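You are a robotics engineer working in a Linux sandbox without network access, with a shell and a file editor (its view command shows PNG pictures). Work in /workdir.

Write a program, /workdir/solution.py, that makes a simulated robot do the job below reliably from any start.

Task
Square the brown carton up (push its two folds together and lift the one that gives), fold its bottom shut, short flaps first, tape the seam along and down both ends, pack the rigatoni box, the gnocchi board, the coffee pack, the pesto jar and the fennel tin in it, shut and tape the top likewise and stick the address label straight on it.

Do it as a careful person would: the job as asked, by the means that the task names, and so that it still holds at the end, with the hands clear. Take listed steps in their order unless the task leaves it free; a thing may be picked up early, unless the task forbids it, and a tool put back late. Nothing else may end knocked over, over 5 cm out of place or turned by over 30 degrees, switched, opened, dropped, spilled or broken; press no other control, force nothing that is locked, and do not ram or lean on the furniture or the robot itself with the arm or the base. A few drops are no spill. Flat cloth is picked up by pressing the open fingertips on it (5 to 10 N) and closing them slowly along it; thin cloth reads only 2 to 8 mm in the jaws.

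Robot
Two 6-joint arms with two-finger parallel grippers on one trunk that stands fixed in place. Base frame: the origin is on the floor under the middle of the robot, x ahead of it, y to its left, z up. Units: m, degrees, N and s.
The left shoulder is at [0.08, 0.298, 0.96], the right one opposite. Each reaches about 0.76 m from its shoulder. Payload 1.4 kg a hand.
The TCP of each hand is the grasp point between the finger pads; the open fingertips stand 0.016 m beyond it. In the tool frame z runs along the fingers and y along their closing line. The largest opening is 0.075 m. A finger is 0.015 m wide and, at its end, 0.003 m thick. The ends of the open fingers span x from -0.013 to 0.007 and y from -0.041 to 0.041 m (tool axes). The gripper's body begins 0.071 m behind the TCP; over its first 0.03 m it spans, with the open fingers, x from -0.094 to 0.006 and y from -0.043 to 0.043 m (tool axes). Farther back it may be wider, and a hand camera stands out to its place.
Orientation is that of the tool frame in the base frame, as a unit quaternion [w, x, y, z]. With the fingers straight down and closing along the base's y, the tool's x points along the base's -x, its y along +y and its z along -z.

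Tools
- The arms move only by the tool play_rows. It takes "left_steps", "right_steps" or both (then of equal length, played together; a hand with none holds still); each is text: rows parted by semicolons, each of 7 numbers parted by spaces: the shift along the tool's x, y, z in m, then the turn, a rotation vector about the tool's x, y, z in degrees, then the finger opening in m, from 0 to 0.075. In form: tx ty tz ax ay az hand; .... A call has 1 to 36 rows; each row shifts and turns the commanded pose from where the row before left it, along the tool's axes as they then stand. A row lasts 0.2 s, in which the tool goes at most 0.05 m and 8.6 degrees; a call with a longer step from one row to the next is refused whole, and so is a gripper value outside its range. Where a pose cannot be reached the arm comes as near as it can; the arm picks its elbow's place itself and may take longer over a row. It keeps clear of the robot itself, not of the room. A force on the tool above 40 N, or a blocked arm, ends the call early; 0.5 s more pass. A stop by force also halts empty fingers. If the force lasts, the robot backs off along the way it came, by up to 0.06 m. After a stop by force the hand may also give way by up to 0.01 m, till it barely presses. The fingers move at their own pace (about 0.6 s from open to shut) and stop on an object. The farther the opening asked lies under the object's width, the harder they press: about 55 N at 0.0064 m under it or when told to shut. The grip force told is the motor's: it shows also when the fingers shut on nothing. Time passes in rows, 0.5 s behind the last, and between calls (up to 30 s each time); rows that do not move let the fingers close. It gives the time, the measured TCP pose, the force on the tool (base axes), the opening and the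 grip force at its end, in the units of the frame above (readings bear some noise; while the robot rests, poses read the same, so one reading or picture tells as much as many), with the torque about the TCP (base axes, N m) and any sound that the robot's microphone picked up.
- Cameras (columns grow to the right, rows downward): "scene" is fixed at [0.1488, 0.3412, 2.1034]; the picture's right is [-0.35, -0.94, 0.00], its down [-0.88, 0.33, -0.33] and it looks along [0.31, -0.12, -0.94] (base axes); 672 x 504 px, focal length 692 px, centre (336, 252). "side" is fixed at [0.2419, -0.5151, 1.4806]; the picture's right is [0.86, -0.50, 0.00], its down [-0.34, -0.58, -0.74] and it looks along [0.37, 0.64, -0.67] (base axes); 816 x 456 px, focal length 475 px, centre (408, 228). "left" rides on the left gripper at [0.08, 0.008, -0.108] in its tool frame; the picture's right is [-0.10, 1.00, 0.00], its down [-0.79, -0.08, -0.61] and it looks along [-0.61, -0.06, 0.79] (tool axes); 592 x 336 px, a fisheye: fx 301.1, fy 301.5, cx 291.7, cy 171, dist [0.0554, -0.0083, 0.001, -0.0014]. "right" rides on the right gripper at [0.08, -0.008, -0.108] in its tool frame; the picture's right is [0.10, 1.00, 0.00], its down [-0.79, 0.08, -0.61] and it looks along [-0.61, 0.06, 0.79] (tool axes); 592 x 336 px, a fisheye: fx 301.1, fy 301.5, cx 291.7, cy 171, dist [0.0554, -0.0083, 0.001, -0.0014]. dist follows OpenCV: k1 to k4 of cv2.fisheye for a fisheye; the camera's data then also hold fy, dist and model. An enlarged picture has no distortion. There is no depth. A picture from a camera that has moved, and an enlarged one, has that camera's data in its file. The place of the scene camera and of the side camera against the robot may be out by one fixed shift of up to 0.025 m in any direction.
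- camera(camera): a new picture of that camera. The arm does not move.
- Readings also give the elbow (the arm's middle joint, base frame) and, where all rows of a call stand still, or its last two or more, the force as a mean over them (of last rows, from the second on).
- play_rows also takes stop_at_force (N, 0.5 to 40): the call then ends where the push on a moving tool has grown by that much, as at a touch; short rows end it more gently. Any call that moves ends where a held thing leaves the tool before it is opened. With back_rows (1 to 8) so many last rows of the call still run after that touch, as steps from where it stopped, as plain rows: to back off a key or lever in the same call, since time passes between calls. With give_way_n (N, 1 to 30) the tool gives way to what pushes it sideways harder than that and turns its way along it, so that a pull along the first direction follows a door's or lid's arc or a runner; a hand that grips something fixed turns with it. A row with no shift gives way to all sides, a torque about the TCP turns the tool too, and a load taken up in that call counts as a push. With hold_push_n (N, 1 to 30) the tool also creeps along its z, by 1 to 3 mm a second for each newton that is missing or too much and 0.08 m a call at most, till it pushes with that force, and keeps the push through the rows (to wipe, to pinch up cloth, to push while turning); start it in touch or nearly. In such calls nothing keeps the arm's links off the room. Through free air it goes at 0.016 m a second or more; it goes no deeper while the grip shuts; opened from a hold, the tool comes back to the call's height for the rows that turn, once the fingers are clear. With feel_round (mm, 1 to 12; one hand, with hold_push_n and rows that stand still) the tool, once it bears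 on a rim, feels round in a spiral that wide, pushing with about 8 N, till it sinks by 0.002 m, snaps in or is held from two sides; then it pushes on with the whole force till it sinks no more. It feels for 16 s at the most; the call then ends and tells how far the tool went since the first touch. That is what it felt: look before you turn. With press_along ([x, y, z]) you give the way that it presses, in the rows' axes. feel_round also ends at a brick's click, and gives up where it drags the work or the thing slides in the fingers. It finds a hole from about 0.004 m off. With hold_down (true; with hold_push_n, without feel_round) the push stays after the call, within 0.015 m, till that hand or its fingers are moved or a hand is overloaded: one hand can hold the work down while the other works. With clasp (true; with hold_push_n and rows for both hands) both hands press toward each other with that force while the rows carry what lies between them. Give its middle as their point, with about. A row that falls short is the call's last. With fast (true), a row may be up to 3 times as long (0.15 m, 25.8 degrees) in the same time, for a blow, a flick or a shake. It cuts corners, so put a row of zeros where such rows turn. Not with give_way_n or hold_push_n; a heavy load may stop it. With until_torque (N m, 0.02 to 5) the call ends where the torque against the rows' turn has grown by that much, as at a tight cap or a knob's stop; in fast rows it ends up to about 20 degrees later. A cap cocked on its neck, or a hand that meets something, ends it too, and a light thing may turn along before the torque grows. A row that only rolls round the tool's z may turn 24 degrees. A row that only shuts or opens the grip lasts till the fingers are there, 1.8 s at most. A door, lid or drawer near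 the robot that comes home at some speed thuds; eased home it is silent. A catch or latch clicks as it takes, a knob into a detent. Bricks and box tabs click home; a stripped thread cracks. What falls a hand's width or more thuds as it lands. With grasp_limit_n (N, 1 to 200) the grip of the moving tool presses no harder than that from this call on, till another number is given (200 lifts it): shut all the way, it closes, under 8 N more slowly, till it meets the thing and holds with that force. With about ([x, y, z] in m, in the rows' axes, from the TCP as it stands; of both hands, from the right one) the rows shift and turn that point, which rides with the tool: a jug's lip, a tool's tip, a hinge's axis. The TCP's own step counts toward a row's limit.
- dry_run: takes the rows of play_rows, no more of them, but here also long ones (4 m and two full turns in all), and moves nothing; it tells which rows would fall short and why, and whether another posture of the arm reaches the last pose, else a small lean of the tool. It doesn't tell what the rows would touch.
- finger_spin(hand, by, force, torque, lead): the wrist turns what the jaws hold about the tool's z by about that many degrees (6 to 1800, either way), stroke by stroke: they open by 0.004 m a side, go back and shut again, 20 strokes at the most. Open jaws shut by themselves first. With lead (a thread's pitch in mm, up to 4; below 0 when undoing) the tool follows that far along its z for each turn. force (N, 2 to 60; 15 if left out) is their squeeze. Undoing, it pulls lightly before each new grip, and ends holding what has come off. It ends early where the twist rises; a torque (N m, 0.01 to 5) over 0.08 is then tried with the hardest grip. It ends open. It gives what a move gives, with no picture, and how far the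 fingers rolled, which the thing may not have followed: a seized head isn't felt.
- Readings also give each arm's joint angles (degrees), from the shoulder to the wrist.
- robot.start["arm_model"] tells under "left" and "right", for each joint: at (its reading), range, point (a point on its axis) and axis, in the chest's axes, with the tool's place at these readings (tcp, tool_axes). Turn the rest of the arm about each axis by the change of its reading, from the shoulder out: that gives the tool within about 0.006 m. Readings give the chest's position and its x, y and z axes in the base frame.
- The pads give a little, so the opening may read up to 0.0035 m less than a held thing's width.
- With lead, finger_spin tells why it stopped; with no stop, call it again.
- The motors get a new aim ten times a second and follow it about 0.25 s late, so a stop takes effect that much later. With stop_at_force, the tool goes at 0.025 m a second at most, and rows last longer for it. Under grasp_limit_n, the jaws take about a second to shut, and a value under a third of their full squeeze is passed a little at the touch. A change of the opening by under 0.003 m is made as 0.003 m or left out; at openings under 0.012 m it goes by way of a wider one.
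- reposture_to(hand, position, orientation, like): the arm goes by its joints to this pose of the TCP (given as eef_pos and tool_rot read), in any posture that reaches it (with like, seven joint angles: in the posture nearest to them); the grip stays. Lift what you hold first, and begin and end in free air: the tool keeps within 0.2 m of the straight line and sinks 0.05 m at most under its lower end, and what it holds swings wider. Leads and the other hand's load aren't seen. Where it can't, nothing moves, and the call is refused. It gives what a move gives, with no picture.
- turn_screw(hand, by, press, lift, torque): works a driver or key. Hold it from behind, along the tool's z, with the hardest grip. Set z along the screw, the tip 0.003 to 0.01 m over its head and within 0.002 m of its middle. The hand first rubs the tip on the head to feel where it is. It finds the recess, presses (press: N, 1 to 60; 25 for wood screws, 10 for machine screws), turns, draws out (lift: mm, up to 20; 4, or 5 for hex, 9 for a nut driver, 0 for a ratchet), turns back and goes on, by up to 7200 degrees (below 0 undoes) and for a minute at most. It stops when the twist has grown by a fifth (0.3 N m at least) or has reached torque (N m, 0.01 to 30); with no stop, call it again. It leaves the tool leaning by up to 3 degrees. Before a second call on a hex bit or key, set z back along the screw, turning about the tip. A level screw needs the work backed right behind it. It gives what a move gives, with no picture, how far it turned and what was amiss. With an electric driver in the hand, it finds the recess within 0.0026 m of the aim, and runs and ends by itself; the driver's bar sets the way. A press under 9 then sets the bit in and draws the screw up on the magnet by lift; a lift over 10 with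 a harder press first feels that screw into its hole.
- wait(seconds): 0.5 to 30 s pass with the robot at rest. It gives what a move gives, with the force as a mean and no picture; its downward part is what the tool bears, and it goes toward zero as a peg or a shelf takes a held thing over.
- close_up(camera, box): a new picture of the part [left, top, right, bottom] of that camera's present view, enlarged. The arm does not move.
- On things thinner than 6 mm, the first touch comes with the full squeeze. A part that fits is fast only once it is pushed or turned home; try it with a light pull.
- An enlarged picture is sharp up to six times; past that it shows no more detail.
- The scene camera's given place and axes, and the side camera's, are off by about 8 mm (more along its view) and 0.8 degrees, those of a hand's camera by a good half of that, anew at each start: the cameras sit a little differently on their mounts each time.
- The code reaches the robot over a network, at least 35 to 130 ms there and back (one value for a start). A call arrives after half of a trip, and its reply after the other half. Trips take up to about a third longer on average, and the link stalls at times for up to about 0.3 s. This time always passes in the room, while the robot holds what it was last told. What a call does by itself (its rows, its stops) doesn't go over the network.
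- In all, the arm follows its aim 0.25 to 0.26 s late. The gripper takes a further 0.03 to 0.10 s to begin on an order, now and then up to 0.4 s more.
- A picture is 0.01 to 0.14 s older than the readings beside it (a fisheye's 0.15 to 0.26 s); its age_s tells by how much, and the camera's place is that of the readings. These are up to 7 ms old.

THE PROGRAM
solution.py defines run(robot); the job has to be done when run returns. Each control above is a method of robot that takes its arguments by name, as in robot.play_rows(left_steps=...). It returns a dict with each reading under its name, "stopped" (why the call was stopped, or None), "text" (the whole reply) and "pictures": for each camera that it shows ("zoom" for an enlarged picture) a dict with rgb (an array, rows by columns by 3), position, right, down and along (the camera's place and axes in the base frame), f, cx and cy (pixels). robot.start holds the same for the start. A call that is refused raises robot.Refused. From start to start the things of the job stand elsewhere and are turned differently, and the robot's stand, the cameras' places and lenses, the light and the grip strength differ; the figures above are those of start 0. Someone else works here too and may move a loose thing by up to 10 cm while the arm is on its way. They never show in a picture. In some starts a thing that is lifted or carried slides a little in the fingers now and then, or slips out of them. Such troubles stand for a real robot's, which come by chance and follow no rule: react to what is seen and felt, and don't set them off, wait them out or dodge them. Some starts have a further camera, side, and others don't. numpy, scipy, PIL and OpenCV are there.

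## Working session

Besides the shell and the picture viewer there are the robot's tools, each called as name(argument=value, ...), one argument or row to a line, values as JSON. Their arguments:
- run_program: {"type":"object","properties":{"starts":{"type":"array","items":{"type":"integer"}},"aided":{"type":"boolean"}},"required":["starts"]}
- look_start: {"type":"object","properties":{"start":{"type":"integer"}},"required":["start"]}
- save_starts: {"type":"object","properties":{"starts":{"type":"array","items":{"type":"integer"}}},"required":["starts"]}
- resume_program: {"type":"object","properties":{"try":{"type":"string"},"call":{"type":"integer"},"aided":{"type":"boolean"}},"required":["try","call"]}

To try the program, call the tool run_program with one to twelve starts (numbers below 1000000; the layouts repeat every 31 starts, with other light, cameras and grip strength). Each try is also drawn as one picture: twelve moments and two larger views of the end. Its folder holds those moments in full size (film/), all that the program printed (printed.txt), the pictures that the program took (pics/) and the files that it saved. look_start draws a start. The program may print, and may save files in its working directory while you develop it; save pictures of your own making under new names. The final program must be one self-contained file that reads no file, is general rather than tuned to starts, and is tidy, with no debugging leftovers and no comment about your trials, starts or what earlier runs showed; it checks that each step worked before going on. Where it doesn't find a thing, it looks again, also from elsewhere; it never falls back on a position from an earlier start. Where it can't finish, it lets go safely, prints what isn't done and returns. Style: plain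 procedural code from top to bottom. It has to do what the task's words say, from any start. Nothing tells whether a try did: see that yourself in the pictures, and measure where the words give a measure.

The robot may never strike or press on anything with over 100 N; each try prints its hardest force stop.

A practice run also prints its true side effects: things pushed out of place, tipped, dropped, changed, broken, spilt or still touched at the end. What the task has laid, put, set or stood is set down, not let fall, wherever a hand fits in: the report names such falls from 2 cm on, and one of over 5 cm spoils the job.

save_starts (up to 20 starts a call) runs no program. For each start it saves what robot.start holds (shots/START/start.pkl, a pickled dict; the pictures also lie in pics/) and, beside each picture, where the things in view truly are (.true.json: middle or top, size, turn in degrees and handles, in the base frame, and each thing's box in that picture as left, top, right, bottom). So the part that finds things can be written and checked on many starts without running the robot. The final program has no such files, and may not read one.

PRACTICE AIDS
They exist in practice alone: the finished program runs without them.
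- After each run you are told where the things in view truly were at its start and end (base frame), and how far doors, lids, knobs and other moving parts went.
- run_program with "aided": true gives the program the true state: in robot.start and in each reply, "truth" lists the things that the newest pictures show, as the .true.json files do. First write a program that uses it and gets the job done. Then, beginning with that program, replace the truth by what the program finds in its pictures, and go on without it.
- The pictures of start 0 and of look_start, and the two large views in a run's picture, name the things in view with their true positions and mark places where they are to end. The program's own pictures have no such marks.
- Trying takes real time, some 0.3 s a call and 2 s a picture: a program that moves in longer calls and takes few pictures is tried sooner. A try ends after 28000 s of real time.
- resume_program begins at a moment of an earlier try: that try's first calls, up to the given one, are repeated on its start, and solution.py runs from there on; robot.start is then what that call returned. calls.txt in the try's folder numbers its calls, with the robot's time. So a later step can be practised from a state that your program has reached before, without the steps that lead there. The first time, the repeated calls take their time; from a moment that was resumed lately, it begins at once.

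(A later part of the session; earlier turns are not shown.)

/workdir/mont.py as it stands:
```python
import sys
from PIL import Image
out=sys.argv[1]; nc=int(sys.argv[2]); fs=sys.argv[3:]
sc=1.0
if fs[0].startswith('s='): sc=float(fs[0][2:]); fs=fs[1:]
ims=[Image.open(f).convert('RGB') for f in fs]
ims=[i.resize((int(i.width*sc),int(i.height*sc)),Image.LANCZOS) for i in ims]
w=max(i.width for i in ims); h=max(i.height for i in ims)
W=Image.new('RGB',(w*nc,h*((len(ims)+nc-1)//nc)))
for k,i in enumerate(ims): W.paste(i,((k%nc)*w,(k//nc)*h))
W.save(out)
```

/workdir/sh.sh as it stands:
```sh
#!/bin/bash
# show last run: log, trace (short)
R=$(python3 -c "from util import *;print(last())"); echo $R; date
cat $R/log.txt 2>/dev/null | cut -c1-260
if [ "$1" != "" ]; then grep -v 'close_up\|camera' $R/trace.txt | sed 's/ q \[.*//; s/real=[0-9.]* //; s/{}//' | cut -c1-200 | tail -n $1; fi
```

run_program(
  starts=[9],
  aided=true,
)

```text
start 9: the program ran to its end; ended at 31 s after 29 calls; force stops 0; side effects: pp carton left bottom is still touched; pp gun is still touched; picture: runs/022_start9/film.png
truly, at the start (base frame, m): brown carton middle [0.41, -0.045, 0.742], turned -90.0 degrees; rigatoni box middle [0.591, 0.324, 0.761], turned 10.0 degrees; brown carton inside top [0.36, -0.045, 0.828], turned -90.0 degrees; gnocchi board middle [0.455, 0.44, 0.748], turned 12.0 degrees; coffee pack middle [0.386, 0.341, 0.76], turned -20.0 degrees; pesto jar middle [0.605, 0.144, 0.766], turned 67.0 degrees; fennel tin middle [0.623, 0.008, 0.76], turned -145.0 degrees; address label middle [0.635, -0.3, 0.815], turned -90.0 degrees; red tape gun middle [0.439, -0.466, 0.769], turned 10.0 degrees; brown carton right bottom flap middle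 [0.315, -0.25, 0.745], turned to -0.0 degrees (shut 90.0, open 0.0); brown carton back bottom flap middle [0.311, -0.215, 0.752], turned to 0.0 degrees (shut 90.0, open 0.0); brown carton left bottom flap middle [0.315, -0.01, 0.749], turned to 0.0 degrees (shut 90.0, open 0.0); brown carton right wall middle [0.41, -0.25, 0.745], turned to 2.0 degrees (shut 90.0, open 0.0); brown carton left wall middle [0.41, -0.01, 0.749], turned to 2.0 degrees (shut 90.0, open 0.0); brown carton back wall middle [0.41, -0.215, 0.752], turned to 178.0 degrees (shut 90.0, open 0.0); brown carton front bottom flap middle [0.311, -0.045, 0.742], turned to 0.0 degrees (shut 90.0, open 0.0)
truly, at the end (base frame, m): brown carton middle [0.41, -0.045, 0.742], turned -90.0 degrees; rigatoni box middle [0.591, 0.324, 0.761], turned 10.0 degrees; brown carton inside top [0.36, -0.045, 0.828], turned -90.0 degrees; gnocchi board middle [0.455, 0.44, 0.748], turned 12.0 degrees; coffee pack middle [0.386, 0.341, 0.76], turned -20.0 degrees; pesto jar middle [0.605, 0.144, 0.766], turned 67.0 degrees; fennel tin middle [0.623, 0.008, 0.76], turned -145.0 degrees; address label middle [0.635, -0.3, 0.815], turned -90.0 degrees; brown carton left bottom flap middle [0.315, -0.01, 0.748], turned to 0.3 degrees (shut 90.0, open 0.0); brown carton front bottom flap middle [0.311, -0.045, 0.742], turned to -0.0 degrees (shut 90.0, open 0.0); red tape gun middle [0.44, -0.178, 0.888], turned 39.0 degrees; brown carton left wall middle [0.41, -0.01, 0.749], turned to 2.0 degrees (shut 90.0, open 0.0); brown carton left top flap middle [0.505, -0.01, 0.749], turned to 0.0 degrees (shut 90.0, open 0.0); brown carton front top flap middle [0.509, -0.045, 0.742], turned to 0.0 degrees (shut 90.0, open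 0.0); brown carton back wall middle [0.41, -0.215, 0.752], turned to 178.0 degrees (shut 90.0, open 0.0); brown carton back top flap middle [0.509, -0.215, 0.751], turned to 0.4 degrees (shut 90.0, open 0.0)
truly, parts that move: brown carton right bottom flap turns from 90 (shut) to 0 (open) degrees: -0 at the start, -0 to -0 on the way, -0 at the end; brown carton back bottom flap turns from 90 (shut) to 0 (open) degrees: 0 at the start, 0 to 0 on the way, 0 at the end; brown carton left bottom flap turns from 90 (shut) to 0 (open) degrees: 0 at the start, 0 to 0.3 on the way, 0.3 at the end; brown carton right wall turns from 90 (shut) to 0 (open) degrees: 2 at the start, 2 to 2 on the way, 2 at the end; brown carton left wall turns from 90 (shut) to 0 (open) degrees: 2 at the start, 2 to 2 on the way, 2 at the end; brown carton back wall turns from 90 (shut) to 0 (open) degrees: 178 at the start, 178 to 178 on the way, 178 at the end; brown carton front bottom flap turns from 90 (shut) to 0 (open) degrees: 0 at the start, 0 to 0 on the way, -0 at the end; brown carton left top flap turns from 90 (shut) to 0 (open) degrees: 0 at the start, 0 to 0 on the way, 0 at the end
```

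```bash
cd /workdir && ./sh.sh 22; R=$(ls -d runs/*|tail -1); python3 mont.py v/m.png 3 s=0.7 $R/a[sdl].png $R/b[sdl].png $R/c2[sdl].png
```

```text
/workdir/runs/022_start9
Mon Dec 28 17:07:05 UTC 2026
MARK held call 3 t 7.9
gun {'centre': [0.36, -0.262, 0.928], 'yaw': 43.0, 'tilt': 91} w 0.0218 F [-0.01 -0.54 -3.42] M [0.05, 0.05, 0.07]
MARK up call 9 t 17.0
touch [ 0.4214 -0.1924  0.7602]
gun {'centre': [0.361, -0.259, 0.886], 'yaw': 45.0, 'tilt': 90} w 0.0218 F [ 1.1  0.8 -5.4] M [0.07, -0.21, -0.04]
MARK down call 14 t 20.8
roller [ 0.0001 -0.0001  0.    ]
gun {'centre': [0.391, -0.228, 0.888], 'yaw': 41.0, 'tilt': 91} w 0.0218 F [ 1.3  2.6 -0.8] M [0.22, 0.0, 0.02]
roller [ 0.0004  0.0012 -0.0001]
gun {'centre': [0.419, -0.199, 0.888], 'yaw': 40.0, 'tilt': 92} w 0.0218 F [-2.3 -4.6 -1.3] M [0.22, -0.1, 0.09]
roller [-0.0062 -0.0064 -0.0001]
gun {'centre': [0.44, -0.178, 0.888], 'yaw': 39.0, 'tilt': 92} w 0.0218 F [-2.6 -3.6 -1.9] M [0.18, -0.1, 0.07]
MARK run call 29 t 29.6
1 play_rows t=3.8 
    l cmd [0.335  0.025  0.8147] err [-0.7  1.1  0.6] rot [-0.1 -0.   0.2] F [-0.32  0.44  1.84] M [0.04, 0.02, 0.04] w 0.0296
    r cmd [ 0.3809 -0.4931  0.766 ] err [-1.8  0.7  0.7] rot [-0.2  0.2 -0.2] F [-0.99 -0.21  2.21] M [0.0, 0.07, -0.02] w 0.0599
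2 play_rows t=5.7 
    r cmd [ 0.3809 -0.4931  0.766 ] err [-1.7 -0.6  0.6] rot [-0.3  0.1 -0.6] F [-1.46  0.66  3.36] M [0.06, 0.22, -0.01] w 0.0218
3 play_rows t=7.9 
    r cmd [ 0.3809 -0.4931  0.826 ] err [-0.6  0.8 -1.3] rot [ 0.3  0.5 -0.2] F [ 0.47 -0.43 -7.3 ] M [-0.18, 0.29, 0.0] w 0.0218
4 play_rows t=9.7 
    r cmd [ 0.3809 -0.4931  0.986 ] err [-1.6 -0.2 -1.2] rot [ 0.3  0.5 -0.4] F [ 1.   0.1 -7.1] M [-0.19, 0.24, -0.03] w 0.0218
5 play_rows t=17.0 
    l cmd [0.335  0.025  0.7617] err [-8.   7.   1.5] rot [1.1 1.7 0. ] F [-2.57  3.47 21.39] M [-0.1, 0.13, -0.05] w 0.0296
    r cmd [ 0.36   -0.2642  0.9887] err [0.1 1.  0.5] rot [ 0.4  0.4 -0.4] F [-0.01 -0.54 -3.42] M [0.05, 0.05, 0.07] w 0.0218
10 play_rows t=20.8 {'stop_at_force': 4}
    r cmd [ 0.36   -0.2642  0.9387] err [0.1 1.5 7.5] rot [ 2.1 -0.2 -0.6] F [ 1.1  0.8 -5.4] M [0.07, -0.21, -0.04] w 0.0218
    !! stopped in row 2 (right hand): the force on the tool changed by as much as was asked; the commanded pose now lies on the row's line, as far along as the tool got ["stopped in row 2 (right hand)
15 play_rows t=23.9 
    r cmd [ 0.3897 -0.2284  0.9489] err [-0.6 -0.5 -0.3] rot [ 0.1 -0.2  0.1] F [ 1.3  2.6 -0.8] M [0.22, 0.0, 0.02] w 0.0218
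20 play_rows t=26.8 
    r cmd [ 0.418  -0.2001  0.9489] err [-0.9  0.8 -0.7] rot [ 0.  -0.5  0.2] F [-2.3 -4.6 -1.3] M [0.22, -0.1, 0.09] w 0.0218
25 play_rows t=29.6 
    r cmd [ 0.4463 -0.1718  0.9489] err [-8.1 -6.6 -0.8] rot [ 0.  -0.6  0.1] F [-2.6 -3.6 -1.9] M [0.18, -0.1, 0.07] w 0.0218
    !! None ['right hand out of reach, approached as far as the arm can: row 5 (row 5: the arm would meet the other arm; short by 0.008 m and 0.0 degrees)']
```

View /workdir/v/m.png

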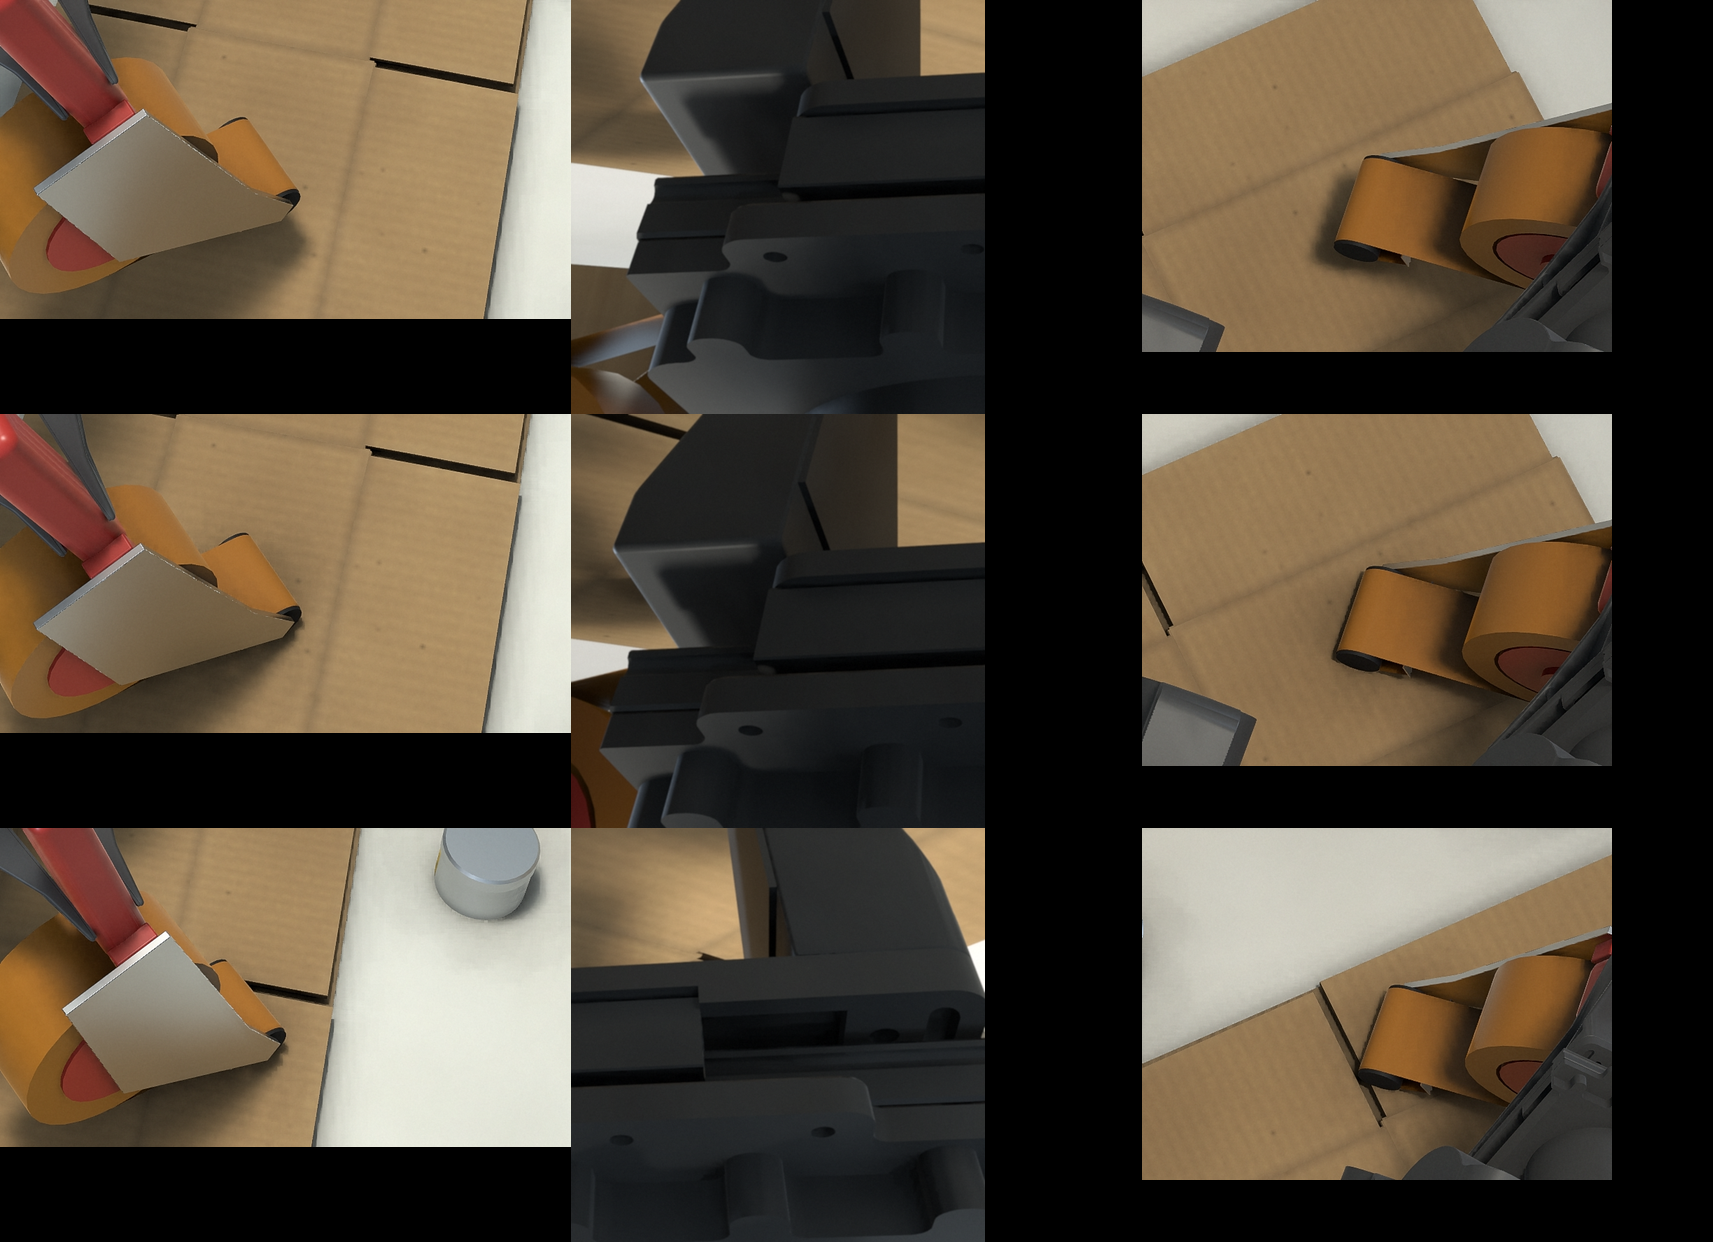

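```bash
cd /workdir; ls; cat kin.py mot.py
```

```text
build.py
cal.pkl
cal.py
dev.py
e1.py
e2.py
e3.py
e4.py
e5.py
e6.py
e7.py
e8.py
e8b.py
e8c.py
e9.py
gen.py
kin.py
mont.py
mot.py
parts.txt
pics
runs
sh.sh
shots
solution.py
start0
t.py
tab.py
util.py
v
from collections import namedtuple

import numpy as np
from scipy.spatial.transform import Rotation as Rot

TABLE = 0.74
SIDE = {"left": 1.0, "right": -1.0}
LIMITS = np.array([[-148, 173], [-88, 118], [2, 175], [-88, 88], [2, 178], [-118, 118]], float)
DOWN = np.diag([-1.0, 1.0, -1.0])
WRIST_TO_TCP = np.array([0.044, 0.0, 0.1664])
X, Y, Z = np.eye(3)


def vec(*a):
    return np.array(a, float)


def unit(v):
    v = np.asarray(v, float)
    return v / (np.linalg.norm(v) + 1e-12)


def rx(a):
    c, s = np.cos(np.radians(a)), np.sin(np.radians(a))
    return np.array([[1, 0, 0], [0, c, -s], [0, s, c]])


def ry(a):
    c, s = np.cos(np.radians(a)), np.sin(np.radians(a))
    return np.array([[c, 0, s], [0, 1, 0], [-s, 0, c]])


def rz(a):
    c, s = np.cos(np.radians(a)), np.sin(np.radians(a))
    return np.array([[c, -s, 0], [s, c, 0], [0, 0, 1]])


def turn(v):
    return Rot.from_rotvec(np.radians(v)).as_matrix()


def turn_of(R):
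    return np.degrees(Rot.from_matrix(R).as_rotvec())


def wrap(a):
    return (a + 180.0) % 360.0 - 180.0


def arm_points(hand, q):
    """Shoulder, elbow, wrist pitch joint, wrist middle, TCP and tool axes for six joint angles."""
    s = SIDE[hand]
    A = rz(-s * q[0])
    shoulder = vec(0.06, 0.3 * s, 0.96) + A @ vec(0.02, 0, 0)
    elbow = shoulder + A @ ry(q[1]) @ vec(0, 0, 0.264)
    pitch = elbow + A @ ry(q[1] + q[2]) @ vec(-0.06, 0, 0.245)
    wrist = pitch + A @ ry(q[1] + q[2] + q[3]) @ vec(0, 0, 0.074)
    R = A @ ry(q[1] + q[2] + q[3] - 180) @ rx(s * (q[4] - 90)) @ DOWN @ rz(-s * q[5])
    return shoulder, elbow, pitch, wrist, wrist + R @ WRIST_TO_TCP, R


def solve_arm(hand, p, R):
    """Joint angles for a TCP pose and the smallest margin to a limit in degrees (below 0: out of reach)."""
    s = SIDE[hand]
    w = p - R @ WRIST_TO_TCP - vec(0.06, 0.3 * s, 0.96)
    az = np.degrees(np.arctan2(w[1], w[0]))
    M = rz(-az) @ R
    z = M[:, 2]
    yaw = np.degrees(np.arcsin(np.clip(z[1], -1, 1)))
    phi = wrap(np.degrees(np.arctan2(-z[0], -z[2])) + 45) - 45
    N = (ry(phi) @ rx(yaw) @ DOWN).T @ M
    roll = np.degrees(np.arctan2(N[1, 0], N[0, 0]))
    r = np.hypot(w[0], w[1]) - 0.02 + 0.074 * np.sin(np.radians(phi))
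    h = w[2] + 0.074 * np.cos(np.radians(phi))
    a, b, d = 0.264, 0.25224, np.hypot(r, h)
    c = (d * d - a * a - b * b) / (2 * a * b)
    bend = np.arccos(np.clip(c, -1, 1))
    q2 = np.degrees(np.arctan2(r, h) - np.arctan2(b * np.sin(bend), a + b * np.cos(bend)))
    q3 = np.degrees(bend) + 13.76
    q = vec(-s * az, q2, q3, phi + 180 - q2 - q3, 90 + s * yaw, -s * roll)
    margin = min((q - LIMITS[:, 0]).min(), (LIMITS[:, 1] - q).min(), (a + b - d) * 1000)
    return q, margin


STIFFNESS = vec(380, 430, 230, 23, 13, 11)
TIP = vec(-0.003, 0.0, 0.016)
ZERO = np.zeros(3)
Way = namedtuple("Way", "p R grip push", defaults=(None, ZERO))


class State:
    """What the program knows: the robot, its last reply and the commanded poses."""


S = State()


def read_pose(hand):
    w = S.last[hand + "_tool_rot"]
    return vec(*S.last[hand + "_eef_pos"]), Rot.from_quat([w[1], w[2], w[3], w[0]]).as_matrix()


def offset_pose(hand, p, R, offsets):
    """The pose that the tool has when the joints stand so many degrees further."""
    q = solve_arm(hand, p, R)[0]
    p0, R0 = arm_points(hand, q)[4:]
    p1, R1 = arm_points(hand, q + offsets)[4:]
    return p + p1 - p0, R1 @ R0.T @ R


def pose(hand):
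    return offset_pose(hand, *read_pose(hand), S.offsets[hand])


def tip_at(hand):
    p, R = pose(hand)
    return p + R @ TIP


def force(hand):
    return vec(*S.last.get(hand + "_mean force", S.last[hand + "_ft_force"]))


def width(hand):
    return S.last[hand + "_grip_width"]


def call(tool, **args):
    reply = getattr(S.robot, tool)(**args)
    if "left_eef_pos" in reply:
        S.last = reply
    return reply


def begin(robot):
    S.robot, S.last = robot, robot.start
    S.offsets = {h: np.zeros(6) for h in SIDE}
    S.load = {h: (0.0, ZERO) for h in SIDE}
    S.sent = {h: read_pose(h) for h in SIDE}
    S.cmd = {h: Way(*pose(h), 0.075) for h in SIDE}


def tool(azimuth, tilt=0.0, roll=0.0):
    """Tool axes: fingers down, leant by tilt so that they point along the azimuth, rolled about themselves."""
    return rz(azimuth) @ ry(-tilt) @ DOWN @ rz(roll)


def tip(p, R, grip=None, push=ZERO):
    """The waypoint that puts the middle between the fingertips at p."""
    return Way(p - R @ TIP, R, grip, push)


def blend(a, b, t):
    return Way(a.p + t * (b.p - a.p), a.R @ turn(t * turn_of(a.R.T @ b.R)), b.grip, a.push + t * (b.push - a.push))


def command(hand, way):
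    """The pose to ask for, so that the soft joints come to rest at the waypoint under its push and the load."""
    bend = np.zeros(6)
    weight, centre = S.load[hand]
    if weight or way.push.any():
        q = solve_arm(hand, way.p, way.R)[0]
        near = [arm_points(hand, q + d)[4:] for d in np.vstack([np.zeros(6), 0.1 * np.eye(6)])]
        work = np.array([(p + R @ TIP) @ way.push + (p + R @ centre)[2] * weight for p, R in near])
        bend = np.degrees((work[1:] - work[0]) / np.radians(0.1) / STIFFNESS)
    return offset_pose(hand, way.p, way.R, bend - S.offsets[hand])


def play(paths, step=0.03, swing=7.0, rest=0, **options):
    """Takes each hand through its list of waypoints; the lists run in step. Tells whether it got through."""
    rows = {h: [] for h in paths}
    at = {h: S.cmd[h] for h in paths}
    sent = {h: S.sent[h] for h in paths}
    for k in range(max(len(w) for w in paths.values())):
        goal, n = {}, 1
        for h, ways in paths.items():
            g = Way(*ways[min(k, len(ways) - 1)])
            goal[h] = g._replace(grip=at[h].grip) if g.grip is None else g
            (p0, R0), sent[h] = sent[h], command(h, g)
            n = max(n, np.linalg.norm(sent[h][0] - p0) / step, np.linalg.norm(turn_of(R0.T @ sent[h][1])) / swing)
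        n = int(np.ceil(n - 1e-6))
        for h in paths:
            rows[h] += [blend(at[h], goal[h], (i + 1) / n) for i in range(n)]
        at = goal
    for h in rows:
        rows[h] += [rows[h][-1]] * rest
    for k in range(0, len(rows[h]), 36):
        for h in rows:
            text = []
            for way in rows[h][k:k + 36]:
                (p0, R0), (p1, R1) = S.sent[h], command(h, way)
                shift, spin = R0.T @ (p1 - p0), turn_of(R0.T @ R1)
                part = 1 / max(1.0, np.linalg.norm(shift) / 0.049, np.linalg.norm(spin) / 8.5)
                text.append("%.5f %.5f %.5f %.3f %.3f %.3f %.4f" % (*(part * shift), *(part * spin), way.grip))
                S.sent[h], S.cmd[h] = (p0 + R0 @ (part * shift), R0 @ turn(part * spin)), way
            options[h + "_steps"] = ";".join(text)
        reply = call("play_rows", **options)
        if reply["stopped"] or "out of reach" in reply["text"]:
            for h in rows:
                S.sent[h], S.cmd[h] = read_pose(h), Way(*pose(h), S.cmd[h].grip)
            return False
    return True


def move(hand, p=None, R=None, grip=None, push=ZERO, **options):
    now = S.cmd[hand]
    return play({hand: [Way(now.p if p is None else p, now.R if R is None else R, grip, push)]}, **options)


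def swing_path(hand, start, goal, n=6):
    """Waypoints along which all joints turn evenly, and the TCP goes straight."""
    q0, q1 = solve_arm(hand, *start[:2])[0], solve_arm(hand, *goal[:2])[0]
    goal = Way(*goal)
    return [Way(*arm_points(hand, q0 + (q1 - q0) * k / n)[4:], goal.grip) for k in range(1, n)] + [goal]


def project(pic, P):
    c = (np.asarray(P, float) - pic["position"]) @ np.array([pic["right"], pic["down"], pic["along"]]).T
    if pic.get("model") == "fisheye":
        r = np.hypot(c[..., 0], c[..., 1]) + 1e-9
        t = np.arctan2(r, c[..., 2])
        k = t * (1 + sum(d * t ** (2 * i + 2) for i, d in enumerate(pic["dist"]))) / r
    else:
        k = 1 / c[..., 2]
    return np.stack([pic["cx"] + pic["f"] * k * c[..., 0], pic["cy"] + pic.get("fy", pic["f"]) * k * c[..., 1]], -1)
```

```bash
cd /workdir; cat dev.py build.py e9.py sh.sh util.py mont.py
```

```text
import time, pickle, base64, zlib
from PIL import Image
np.set_printoptions(precision=4, suppress=True, linewidth=200)
NC=[0]
def log(*a):
    with open('log.txt','a') as f: print(*a,file=f)
_call=call
def call(tool,**args):
    t=time.time()
    r=_call(tool,**args); NC[0]+=1
    with open('trace.txt','a') as f:
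        s='%d %s t=%s real=%.1f '%(NC[0],tool,S.last['time_s'],time.time()-t)+str({k:v for k,v in args.items() if not k.endswith('_steps')})
        for h in SIDE:
            if h+'_steps' in args:
                p,R=pose(h); s+='\n    %s cmd %s err %s rot %s F %s M %s w %.4f q %s'%(h[0],S.cmd[h][0],((p-S.cmd[h][0])*1000).round(1),turn_of(R@S.cmd[h][1].T).round(1),force(h),S.last[h+'_moment'],width(h),S.last[h+'_joint angles'])
        extra=[l for l in r['text'].split('\n') if not l.startswith(('left_','right_','chest','time_s','right joints allow','left joints allow','stops so far'))]
        if tool not in('camera','close_up') and (extra or r['stopped']): s+='\n    !! %s %s'%(r['stopped'],extra)
        print(s,file=f)
    if 'truth' in r: TRUTH.update({t['name']:t for t in r['truth']})
    return r
def plain(v):
    if isinstance(v,tuple) and hasattr(v,'_fields'): return ('NT',type(v).__name__,tuple(v))
    if isinstance(v,dict): return {k:plain(x) for k,x in v.items()}
    return v
def unplain(v):
    if isinstance(v,tuple) and len(v)==3 and isinstance(v[0],str) and v[0]=='NT': return globals()[v[1]](*v[2])
    if isinstance(v,dict): return {k:unplain(x) for k,x in v.items()}
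    return v
def snapshot():
    if not PICS0: PICS0.update({k:dict(v,rgb=np.zeros(v['rgb'].shape[:2]+(0,),np.uint8)) for k,v in S.robot.start['pictures'].items() if k in('scene','side')})
    d={k:plain(v) for k,v in S.__dict__.items() if k not in('robot','last')}
    return NC[0],d,PICS0,TRUTH
_play=play
def play(*a,**k):
    r=_play(*a,**k)
    with open('states.pkl','ab') as f: pickle.dump(snapshot(),f)
    return r
TRUTH={}
def save(pic,name):
    Image.fromarray(np.ascontiguousarray(pic['rgb'])).save(name+'.png')
    pickle.dump({k:v for k,v in pic.items() if k!='rgb'},open(name+'.pkl','wb'))
def shot(name,cam,P=None,half=0.2):
    snapshot(); full=PICS0.get(cam)
    if P is None:
        p=call('camera',camera=cam)['pictures'][cam]
    else:
        if cam in SIDE: full=call('camera',camera=cam)['pictures'][cam]
        u,v=project(full,P); r=half*full['f']/np.linalg.norm(P-full['position']); H,W=full['rgb'].shape[:2]
        p=call('close_up',camera=cam,box=[int(max(0,u-r)),int(max(0,v-r*H/W)),int(min(W,u+r)),int(min(H,v+r*H/W))])['pictures']['zoom']
    save(p,name); return p
PICS0={}
def mark(name):
    pickle.dump(snapshot(),open('mark_%s.pkl'%name,'wb')); log('MARK',name,'call',NC[0],'t',S.last['time_s'])
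def restore(robot):
    n,d,p,t=pickle.loads(zlib.decompress(base64.b64decode(RESUME)))
    NC[0]=n; S.__dict__.update(unplain(d)); PICS0.update(p); TRUTH.update(t); S.robot=robot
    S.last=robot.start
    if 'left_eef_pos' not in S.last: call('wait',seconds=0.5)
def angles(tag=''):
    log(tag,' '.join('%s=%.1f'%(''.join(w[0] for w in n.split()[2:]),t['now']) for n,t in sorted(TRUTH.items()) if 'now' in t), {k:TRUTH['brown carton'].get(k) for k in('centre','yaw','tilt')} if 'brown carton' in TRUTH else '')
def cal9():
    S.offsets={'left':vec(-0.2,0.3,0.1,0.35,0.75,-1.2),'right':vec(0,0.4,0.0,0.4,0.7,-1.2)}
import sys,base64,zlib,pickle,os,glob
# usage: build.py exp.py [run markname|call]
parts=open('parts.txt').read().split()
s=''.join(open(f).read() for f in parts)+open('dev.py').read()
if len(sys.argv)>2:
    d=glob.glob('runs/%03d_*'%int(sys.argv[2].split('_')[0]))
    d=[x for x in d if '_' not in sys.argv[2] or x.endswith('start'+sys.argv[2].split('_')[1])][0]
    if sys.argv[3].isdigit():
        f=open(d+'/states.pkl','rb'); st=None
        while True:
            try: x=pickle.load(f)
            except EOFError: break
            if x[0]<=int(sys.argv[3]): st=x
        b=pickle.dumps(st)
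    else: b=open(d+'/mark_%s.pkl'%sys.argv[3],'rb').read()
    s+='RESUME=%r\n'%base64.b64encode(zlib.compress(b)).decode(); print('resume',d,'at call',pickle.loads(b)[0])
s+=open(sys.argv[1]).read()
compile(s,'solution.py','exec'); open('solution.py','w').write(s)
def gun():
    g=TRUTH.get('red tape gun',{}); log('gun',{k:g.get(k) for k in('centre','yaw','tilt')},'w',width('right'),'F',force('right'),'M',S.last['right_moment'])
G=rz(10); O=vec(0.589,-0.493,0.769)
P=O+G@vec(-0.205,0.036,-0.003); R=tool(10,35)
Gt=R.T@G; Ot=R.T@(O-P)
def at(o,az,al,push=ZERO):
    m=rz(az)@X; f=-(np.cos(np.radians(al))*m+np.sin(np.radians(al))*Z); u=rz(az)@Y
    Rg=np.array([f,np.cross(u,f),u]).T; Rt=Rg@Gt.T
    return Way(o-Rt@Ot,Rt,None,push)
def views(n,o):
    shot(n+'s','scene',o+0.04*Z,0.13); shot(n+'d','side',o+0.04*Z,0.15); shot(n+'l','left',o+0.02*Z,0.08); gun()
def run(robot):
    begin(robot); cal9()
    o=vec(0.42,-0.2,0.80); m=rz(45)@X
    play({'right':[(P+0.15*Z,R,0.06),(P+0.06*Z,R),(P,R)],'left':[tip(vec(0.34,0.02,0.80),tool(-45,15),0.03)]},rest=2)
    move('right',grip=0.0,rest=4)
    S.load['right']=(4.5,Ot+Gt@vec(-0.12,0.045,0))
    move('right',P+0.06*Z,step=0.012,rest=2)
    mark('held')
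    move('right',P+0.22*Z)
    play({'right':swing_path('right',S.cmd['right'],at(o,45,105)),'left':[tip(vec(0.34,0.02,0.747),tool(-45,15),0.03,-12*Z)]},step=0.025,swing=5,rest=3)
    views('a',o); mark('up')
    move('right',*at(o-0.05*Z,45,105)[:2],stop_at_force=4)
    p,Rt=pose('right'); o=p+Rt@Ot; log('touch',o)
    views('b',o); mark('down')
    for k in range(3):
        o=o+0.04*m
        play({'right':[at(o,45,105,-3*Z)]},step=0.008); p,Rt=pose('right'); log('roller',p+Rt@Ot-o)
        views('c%d'%k,o)
    mark('run')
#!/bin/bash
# show last run: log, trace (short)
R=$(python3 -c "from util import *;print(last())"); echo $R; date
cat $R/log.txt 2>/dev/null | cut -c1-260
if [ "$1" != "" ]; then grep -v 'close_up\|camera' $R/trace.txt | sed 's/ q \[.*//; s/real=[0-9.]* //; s/{}//' | cut -c1-200 | tail -n $1; fi
import json,pickle,glob,cv2,sys,os
import numpy as np
from PIL import Image
for _f in open('/workdir/parts.txt').read().split(): exec(open('/workdir/'+_f).read())
np.set_printoptions(precision=4, suppress=True, linewidth=200)
def load(path):
    b=path[:-4]
    d=pickle.load(open(b+'.pkl','rb')) if os.path.exists(b+'.pkl') else json.load(open(b+'.json'))
    d={k:(np.array(v) if isinstance(v,list) else v) for k,v in d.items()}
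    d['rgb']=np.array(Image.open(path).convert('RGB')); return d
def rect(pic,o,ex,ey,nx,ny,res,grid=0.01):
    """image whose columns run along ex from o, rows along -ey (ey up)"""
    u,v=np.meshgrid(np.arange(nx),np.arange(ny))
    P=o+u[...,None]*res*ex+(ny-1-v[...,None])*res*ey
    m=project(pic,P).astype(np.float32)
    im=cv2.remap(pic['rgb'],m[...,0],m[...,1],cv2.INTER_LINEAR)
    if grid:
        g=int(round(grid/res))
        for i in range(0,nx,g):
            for j in range(ny-1,-1,-g): cv2.circle(im,(i,j),2 if (i//g)%5==0 and ((ny-1-j)//g)%5==0 else 1,(0,255,0),-1)
    return im
def wr(path,im): Image.fromarray(np.ascontiguousarray(im)).save(path)
def last(): return sorted(glob.glob('/workdir/runs/*'),key=lambda s:int(os.path.basename(s).split('_')[0]))[-1]
import sys
from PIL import Image
out=sys.argv[1]; nc=int(sys.argv[2]); fs=sys.argv[3:]
sc=1.0
if fs[0].startswith('s='): sc=float(fs[0][2:]); fs=fs[1:]
ims=[Image.open(f).convert('RGB') for f in fs]
ims=[i.resize((int(i.width*sc),int(i.height*sc)),Image.LANCZOS) for i in ims]
w=max(i.width for i in ims); h=max(i.height for i in ims)
W=Image.new('RGB',(w*nc,h*((len(ims)+nc-1)//nc)))
for k,i in enumerate(ims): W.paste(i,((k%nc)*w,(k//nc)*h))
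W.save(out)
```

```bash
cd /workdir; ls v | head -100; ls runs; ls runs/022_start9; cat runs/022_start9/log.txt; cat shots/9/pics/*scene.true.json 2>/dev/null | head -c 5000 || ls shots/9
```

```text
a.png
b.png
m.png
m0.png
m1.png
m2.png
m3.png
003_start0
004_start0
005_start9
006_start9
007_start9
008_start40
008_start71
008_start9
009_start9
010_start9
011_start9
012_start9
013_start9
014_start9
015_start9
016_start9
017_start9
018_start9
019_start9
020_start9
021_start9
022_start9
ad.pkl
ad.png
al.pkl
al.png
as.pkl
as.png
bd.pkl
bd.png
bl.pkl
bl.png
bs.pkl
bs.png
c0d.pkl
c0d.png
c0l.pkl
c0l.png
c0s.pkl
c0s.png
c1d.pkl
c1d.png
c1l.pkl
c1l.png
c1s.pkl
c1s.png
c2d.pkl
c2d.png
c2l.pkl
c2l.png
c2s.pkl
c2s.png
calls.txt
film
film.png
log.txt
mark_down.pkl
mark_held.pkl
mark_run.pkl
mark_up.pkl
pics
printed.txt
solution.py
states.pkl
trace.txt
MARK held call 3 t 7.9
gun {'centre': [0.36, -0.262, 0.928], 'yaw': 43.0, 'tilt': 91} w 0.0218 F [-0.01 -0.54 -3.42] M [0.05, 0.05, 0.07]
MARK up call 9 t 17.0
touch [ 0.4214 -0.1924  0.7602]
gun {'centre': [0.361, -0.259, 0.886], 'yaw': 45.0, 'tilt': 90} w 0.0218 F [ 1.1  0.8 -5.4] M [0.07, -0.21, -0.04]
MARK down call 14 t 20.8
roller [ 0.0001 -0.0001  0.    ]
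gun {'centre': [0.391, -0.228, 0.888], 'yaw': 41.0, 'tilt': 91} w 0.0218 F [ 1.3  2.6 -0.8] M [0.22, 0.0, 0.02]
roller [ 0.0004  0.0012 -0.0001]
gun {'centre': [0.419, -0.199, 0.888], 'yaw': 40.0, 'tilt': 92} w 0.0218 F [-2.3 -4.6 -1.3] M [0.22, -0.1, 0.09]
roller [-0.0062 -0.0064 -0.0001]
gun {'centre': [0.44, -0.178, 0.888], 'yaw': 39.0, 'tilt': 92} w 0.0218 F [-2.6 -3.6 -1.9] M [0.18, -0.1, 0.07]
MARK run call 29 t 29.6
{"time_s": 0.0, "things": [{"name": "brown carton", "centre": [0.41, -0.045, 0.742], "size": [0.24, 0.111, 0.004], "yaw": -90.0, "tilt": 0, "foot_top_z": [0.74, 0.743]}, {"name": "rigatoni box", "centre": [0.591, 0.324, 0.761], "size": [0.125, 0.052, 0.042], "yaw": 10.0, "tilt": 0, "foot_top_z": [0.74, 0.782], "box": [177, 195, 236, 264]}, {"name": "brown carton inside", "top": [0.36, -0.045, 0.828], "size": [0.228, 0.158], "yaw": -90.0}, {"name": "gnocchi board", "centre": [0.455, 0.44, 0.748], "size": [0.12, 0.052, 0.016], "yaw": 12.0, "tilt": 0, "foot_top_z": [0.74, 0.756], "box": [151, 285, 208, 350]}, {"name": "coffee pack", "centre": [0.386, 0.341, 0.76], "size": [0.085, 0.05, 0.04], "yaw": -20.0, "tilt": 0, "foot_top_z": [0.74, 0.78], "box": [223, 306, 254, 352]}, {"name": "pesto jar", "centre": [0.605, 0.144, 0.766], "size": [0.05, 0.05, 0.053], "yaw": 67.0, "tilt": 0, "foot_top_z": [0.74, 0.793], "box": [274, 171, 301, 202]}, {"name": "fennel tin", "centre": [0.623, 0.008, 0.76], "size": [0.054, 0.054, 0.04], "yaw": -145.0, "tilt": 0, "foot_top_z": [0.74, 0.78], "box": [332, 138, 359, 169]}, {"name": "address label", "centre": [0.635, -0.3, 0.815], "size": [0.076, 0.114, 0.0], "yaw": -90.0, "tilt": 0, "foot_top_z": [0.814, 0.816], "box": [456, 46, 516, 109]}, {"name": "red tape gun", "centre": [0.439, -0.466, 0.769], "size": [0.307, 0.125, 0.058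], "yaw": 10.0, "tilt": 0, "foot_top_z": [0.74, 0.798], "handles": [[0.35, -0.499, 0.769]], "box": [551, 60, 658, 199]}, {"name": "brown carton right bottom flap", "centre": [0.315, -0.25, 0.745], "handles": [[0.28, -0.223, 0.744]], "moves": "turns", "axis": [0.0, 1.0, -0.03], "pivot": [0.358, -0.25, 0.745], "now": -0.0, "shut_open": [90.0, 0.0]}, {"name": "brown carton back bottom flap", "centre": [0.311, -0.215, 0.752], "handles": [[0.276, -0.254, 0.752]], "moves": "turns", "axis": [0.0, -1.0, 0.0], "pivot": [0.354, -0.215, 0.752], "now": 0.0, "shut_open": [90.0, 0.0], "box": [451, 205, 575, 291]}, {"name": "brown carton left bottom flap", "centre": [0.315, -0.01, 0.749], "handles": [[0.28, -0.037, 0.75]], "moves": "turns", "axis": [0.0, -1.0, 0.03], "pivot": [0.358, -0.01, 0.749], "now": 0.0, "shut_open": [90.0, 0.0], "box": [372, 251, 466, 325]}, {"name": "brown carton right wall", "centre": [0.41, -0.25, 0.745], "moves": "turns", "axis": [-1.0, 0.0, 0.0], "pivot": [0.41, -0.165, 0.743], "now": 2.0, "shut_open": [90.0, 0.0]}, {"name": "brown carton left wall", "centre": [0.41, -0.01, 0.749], "moves": "turns", "axis": [-1.0, 0.0, 0.0], "pivot": [0.41, -0.095, 0.75], "now": 2.0, "shut_open": [90.0, 0.0], "box": [348, 204, 448, 287]}, {"name": "brown carton back wall", "centre": [0.41, -0.215, 0.752], "moves": "turns", "axis": [-1.0, 0.0, 0.0], "pivot": [0.41, -0.335, 0.75], "now": 178.0, "shut_open": [90.0, 0.0], "box": [424, 156, 556, 253]}, {"name": "brown carton front bottom flap", "centre": [0.311, -0.045, 0.742], "handles": [[0.276, -0.006, 0.742]], "moves": "turns", "axis": [0.0, 1.0, 0.0], "pivot": [0.354, -0.045, 0.742], "now": 0.0, "shut_open": [90.0, 0.0], "box": [374, 253, 469, 327]}]}
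```

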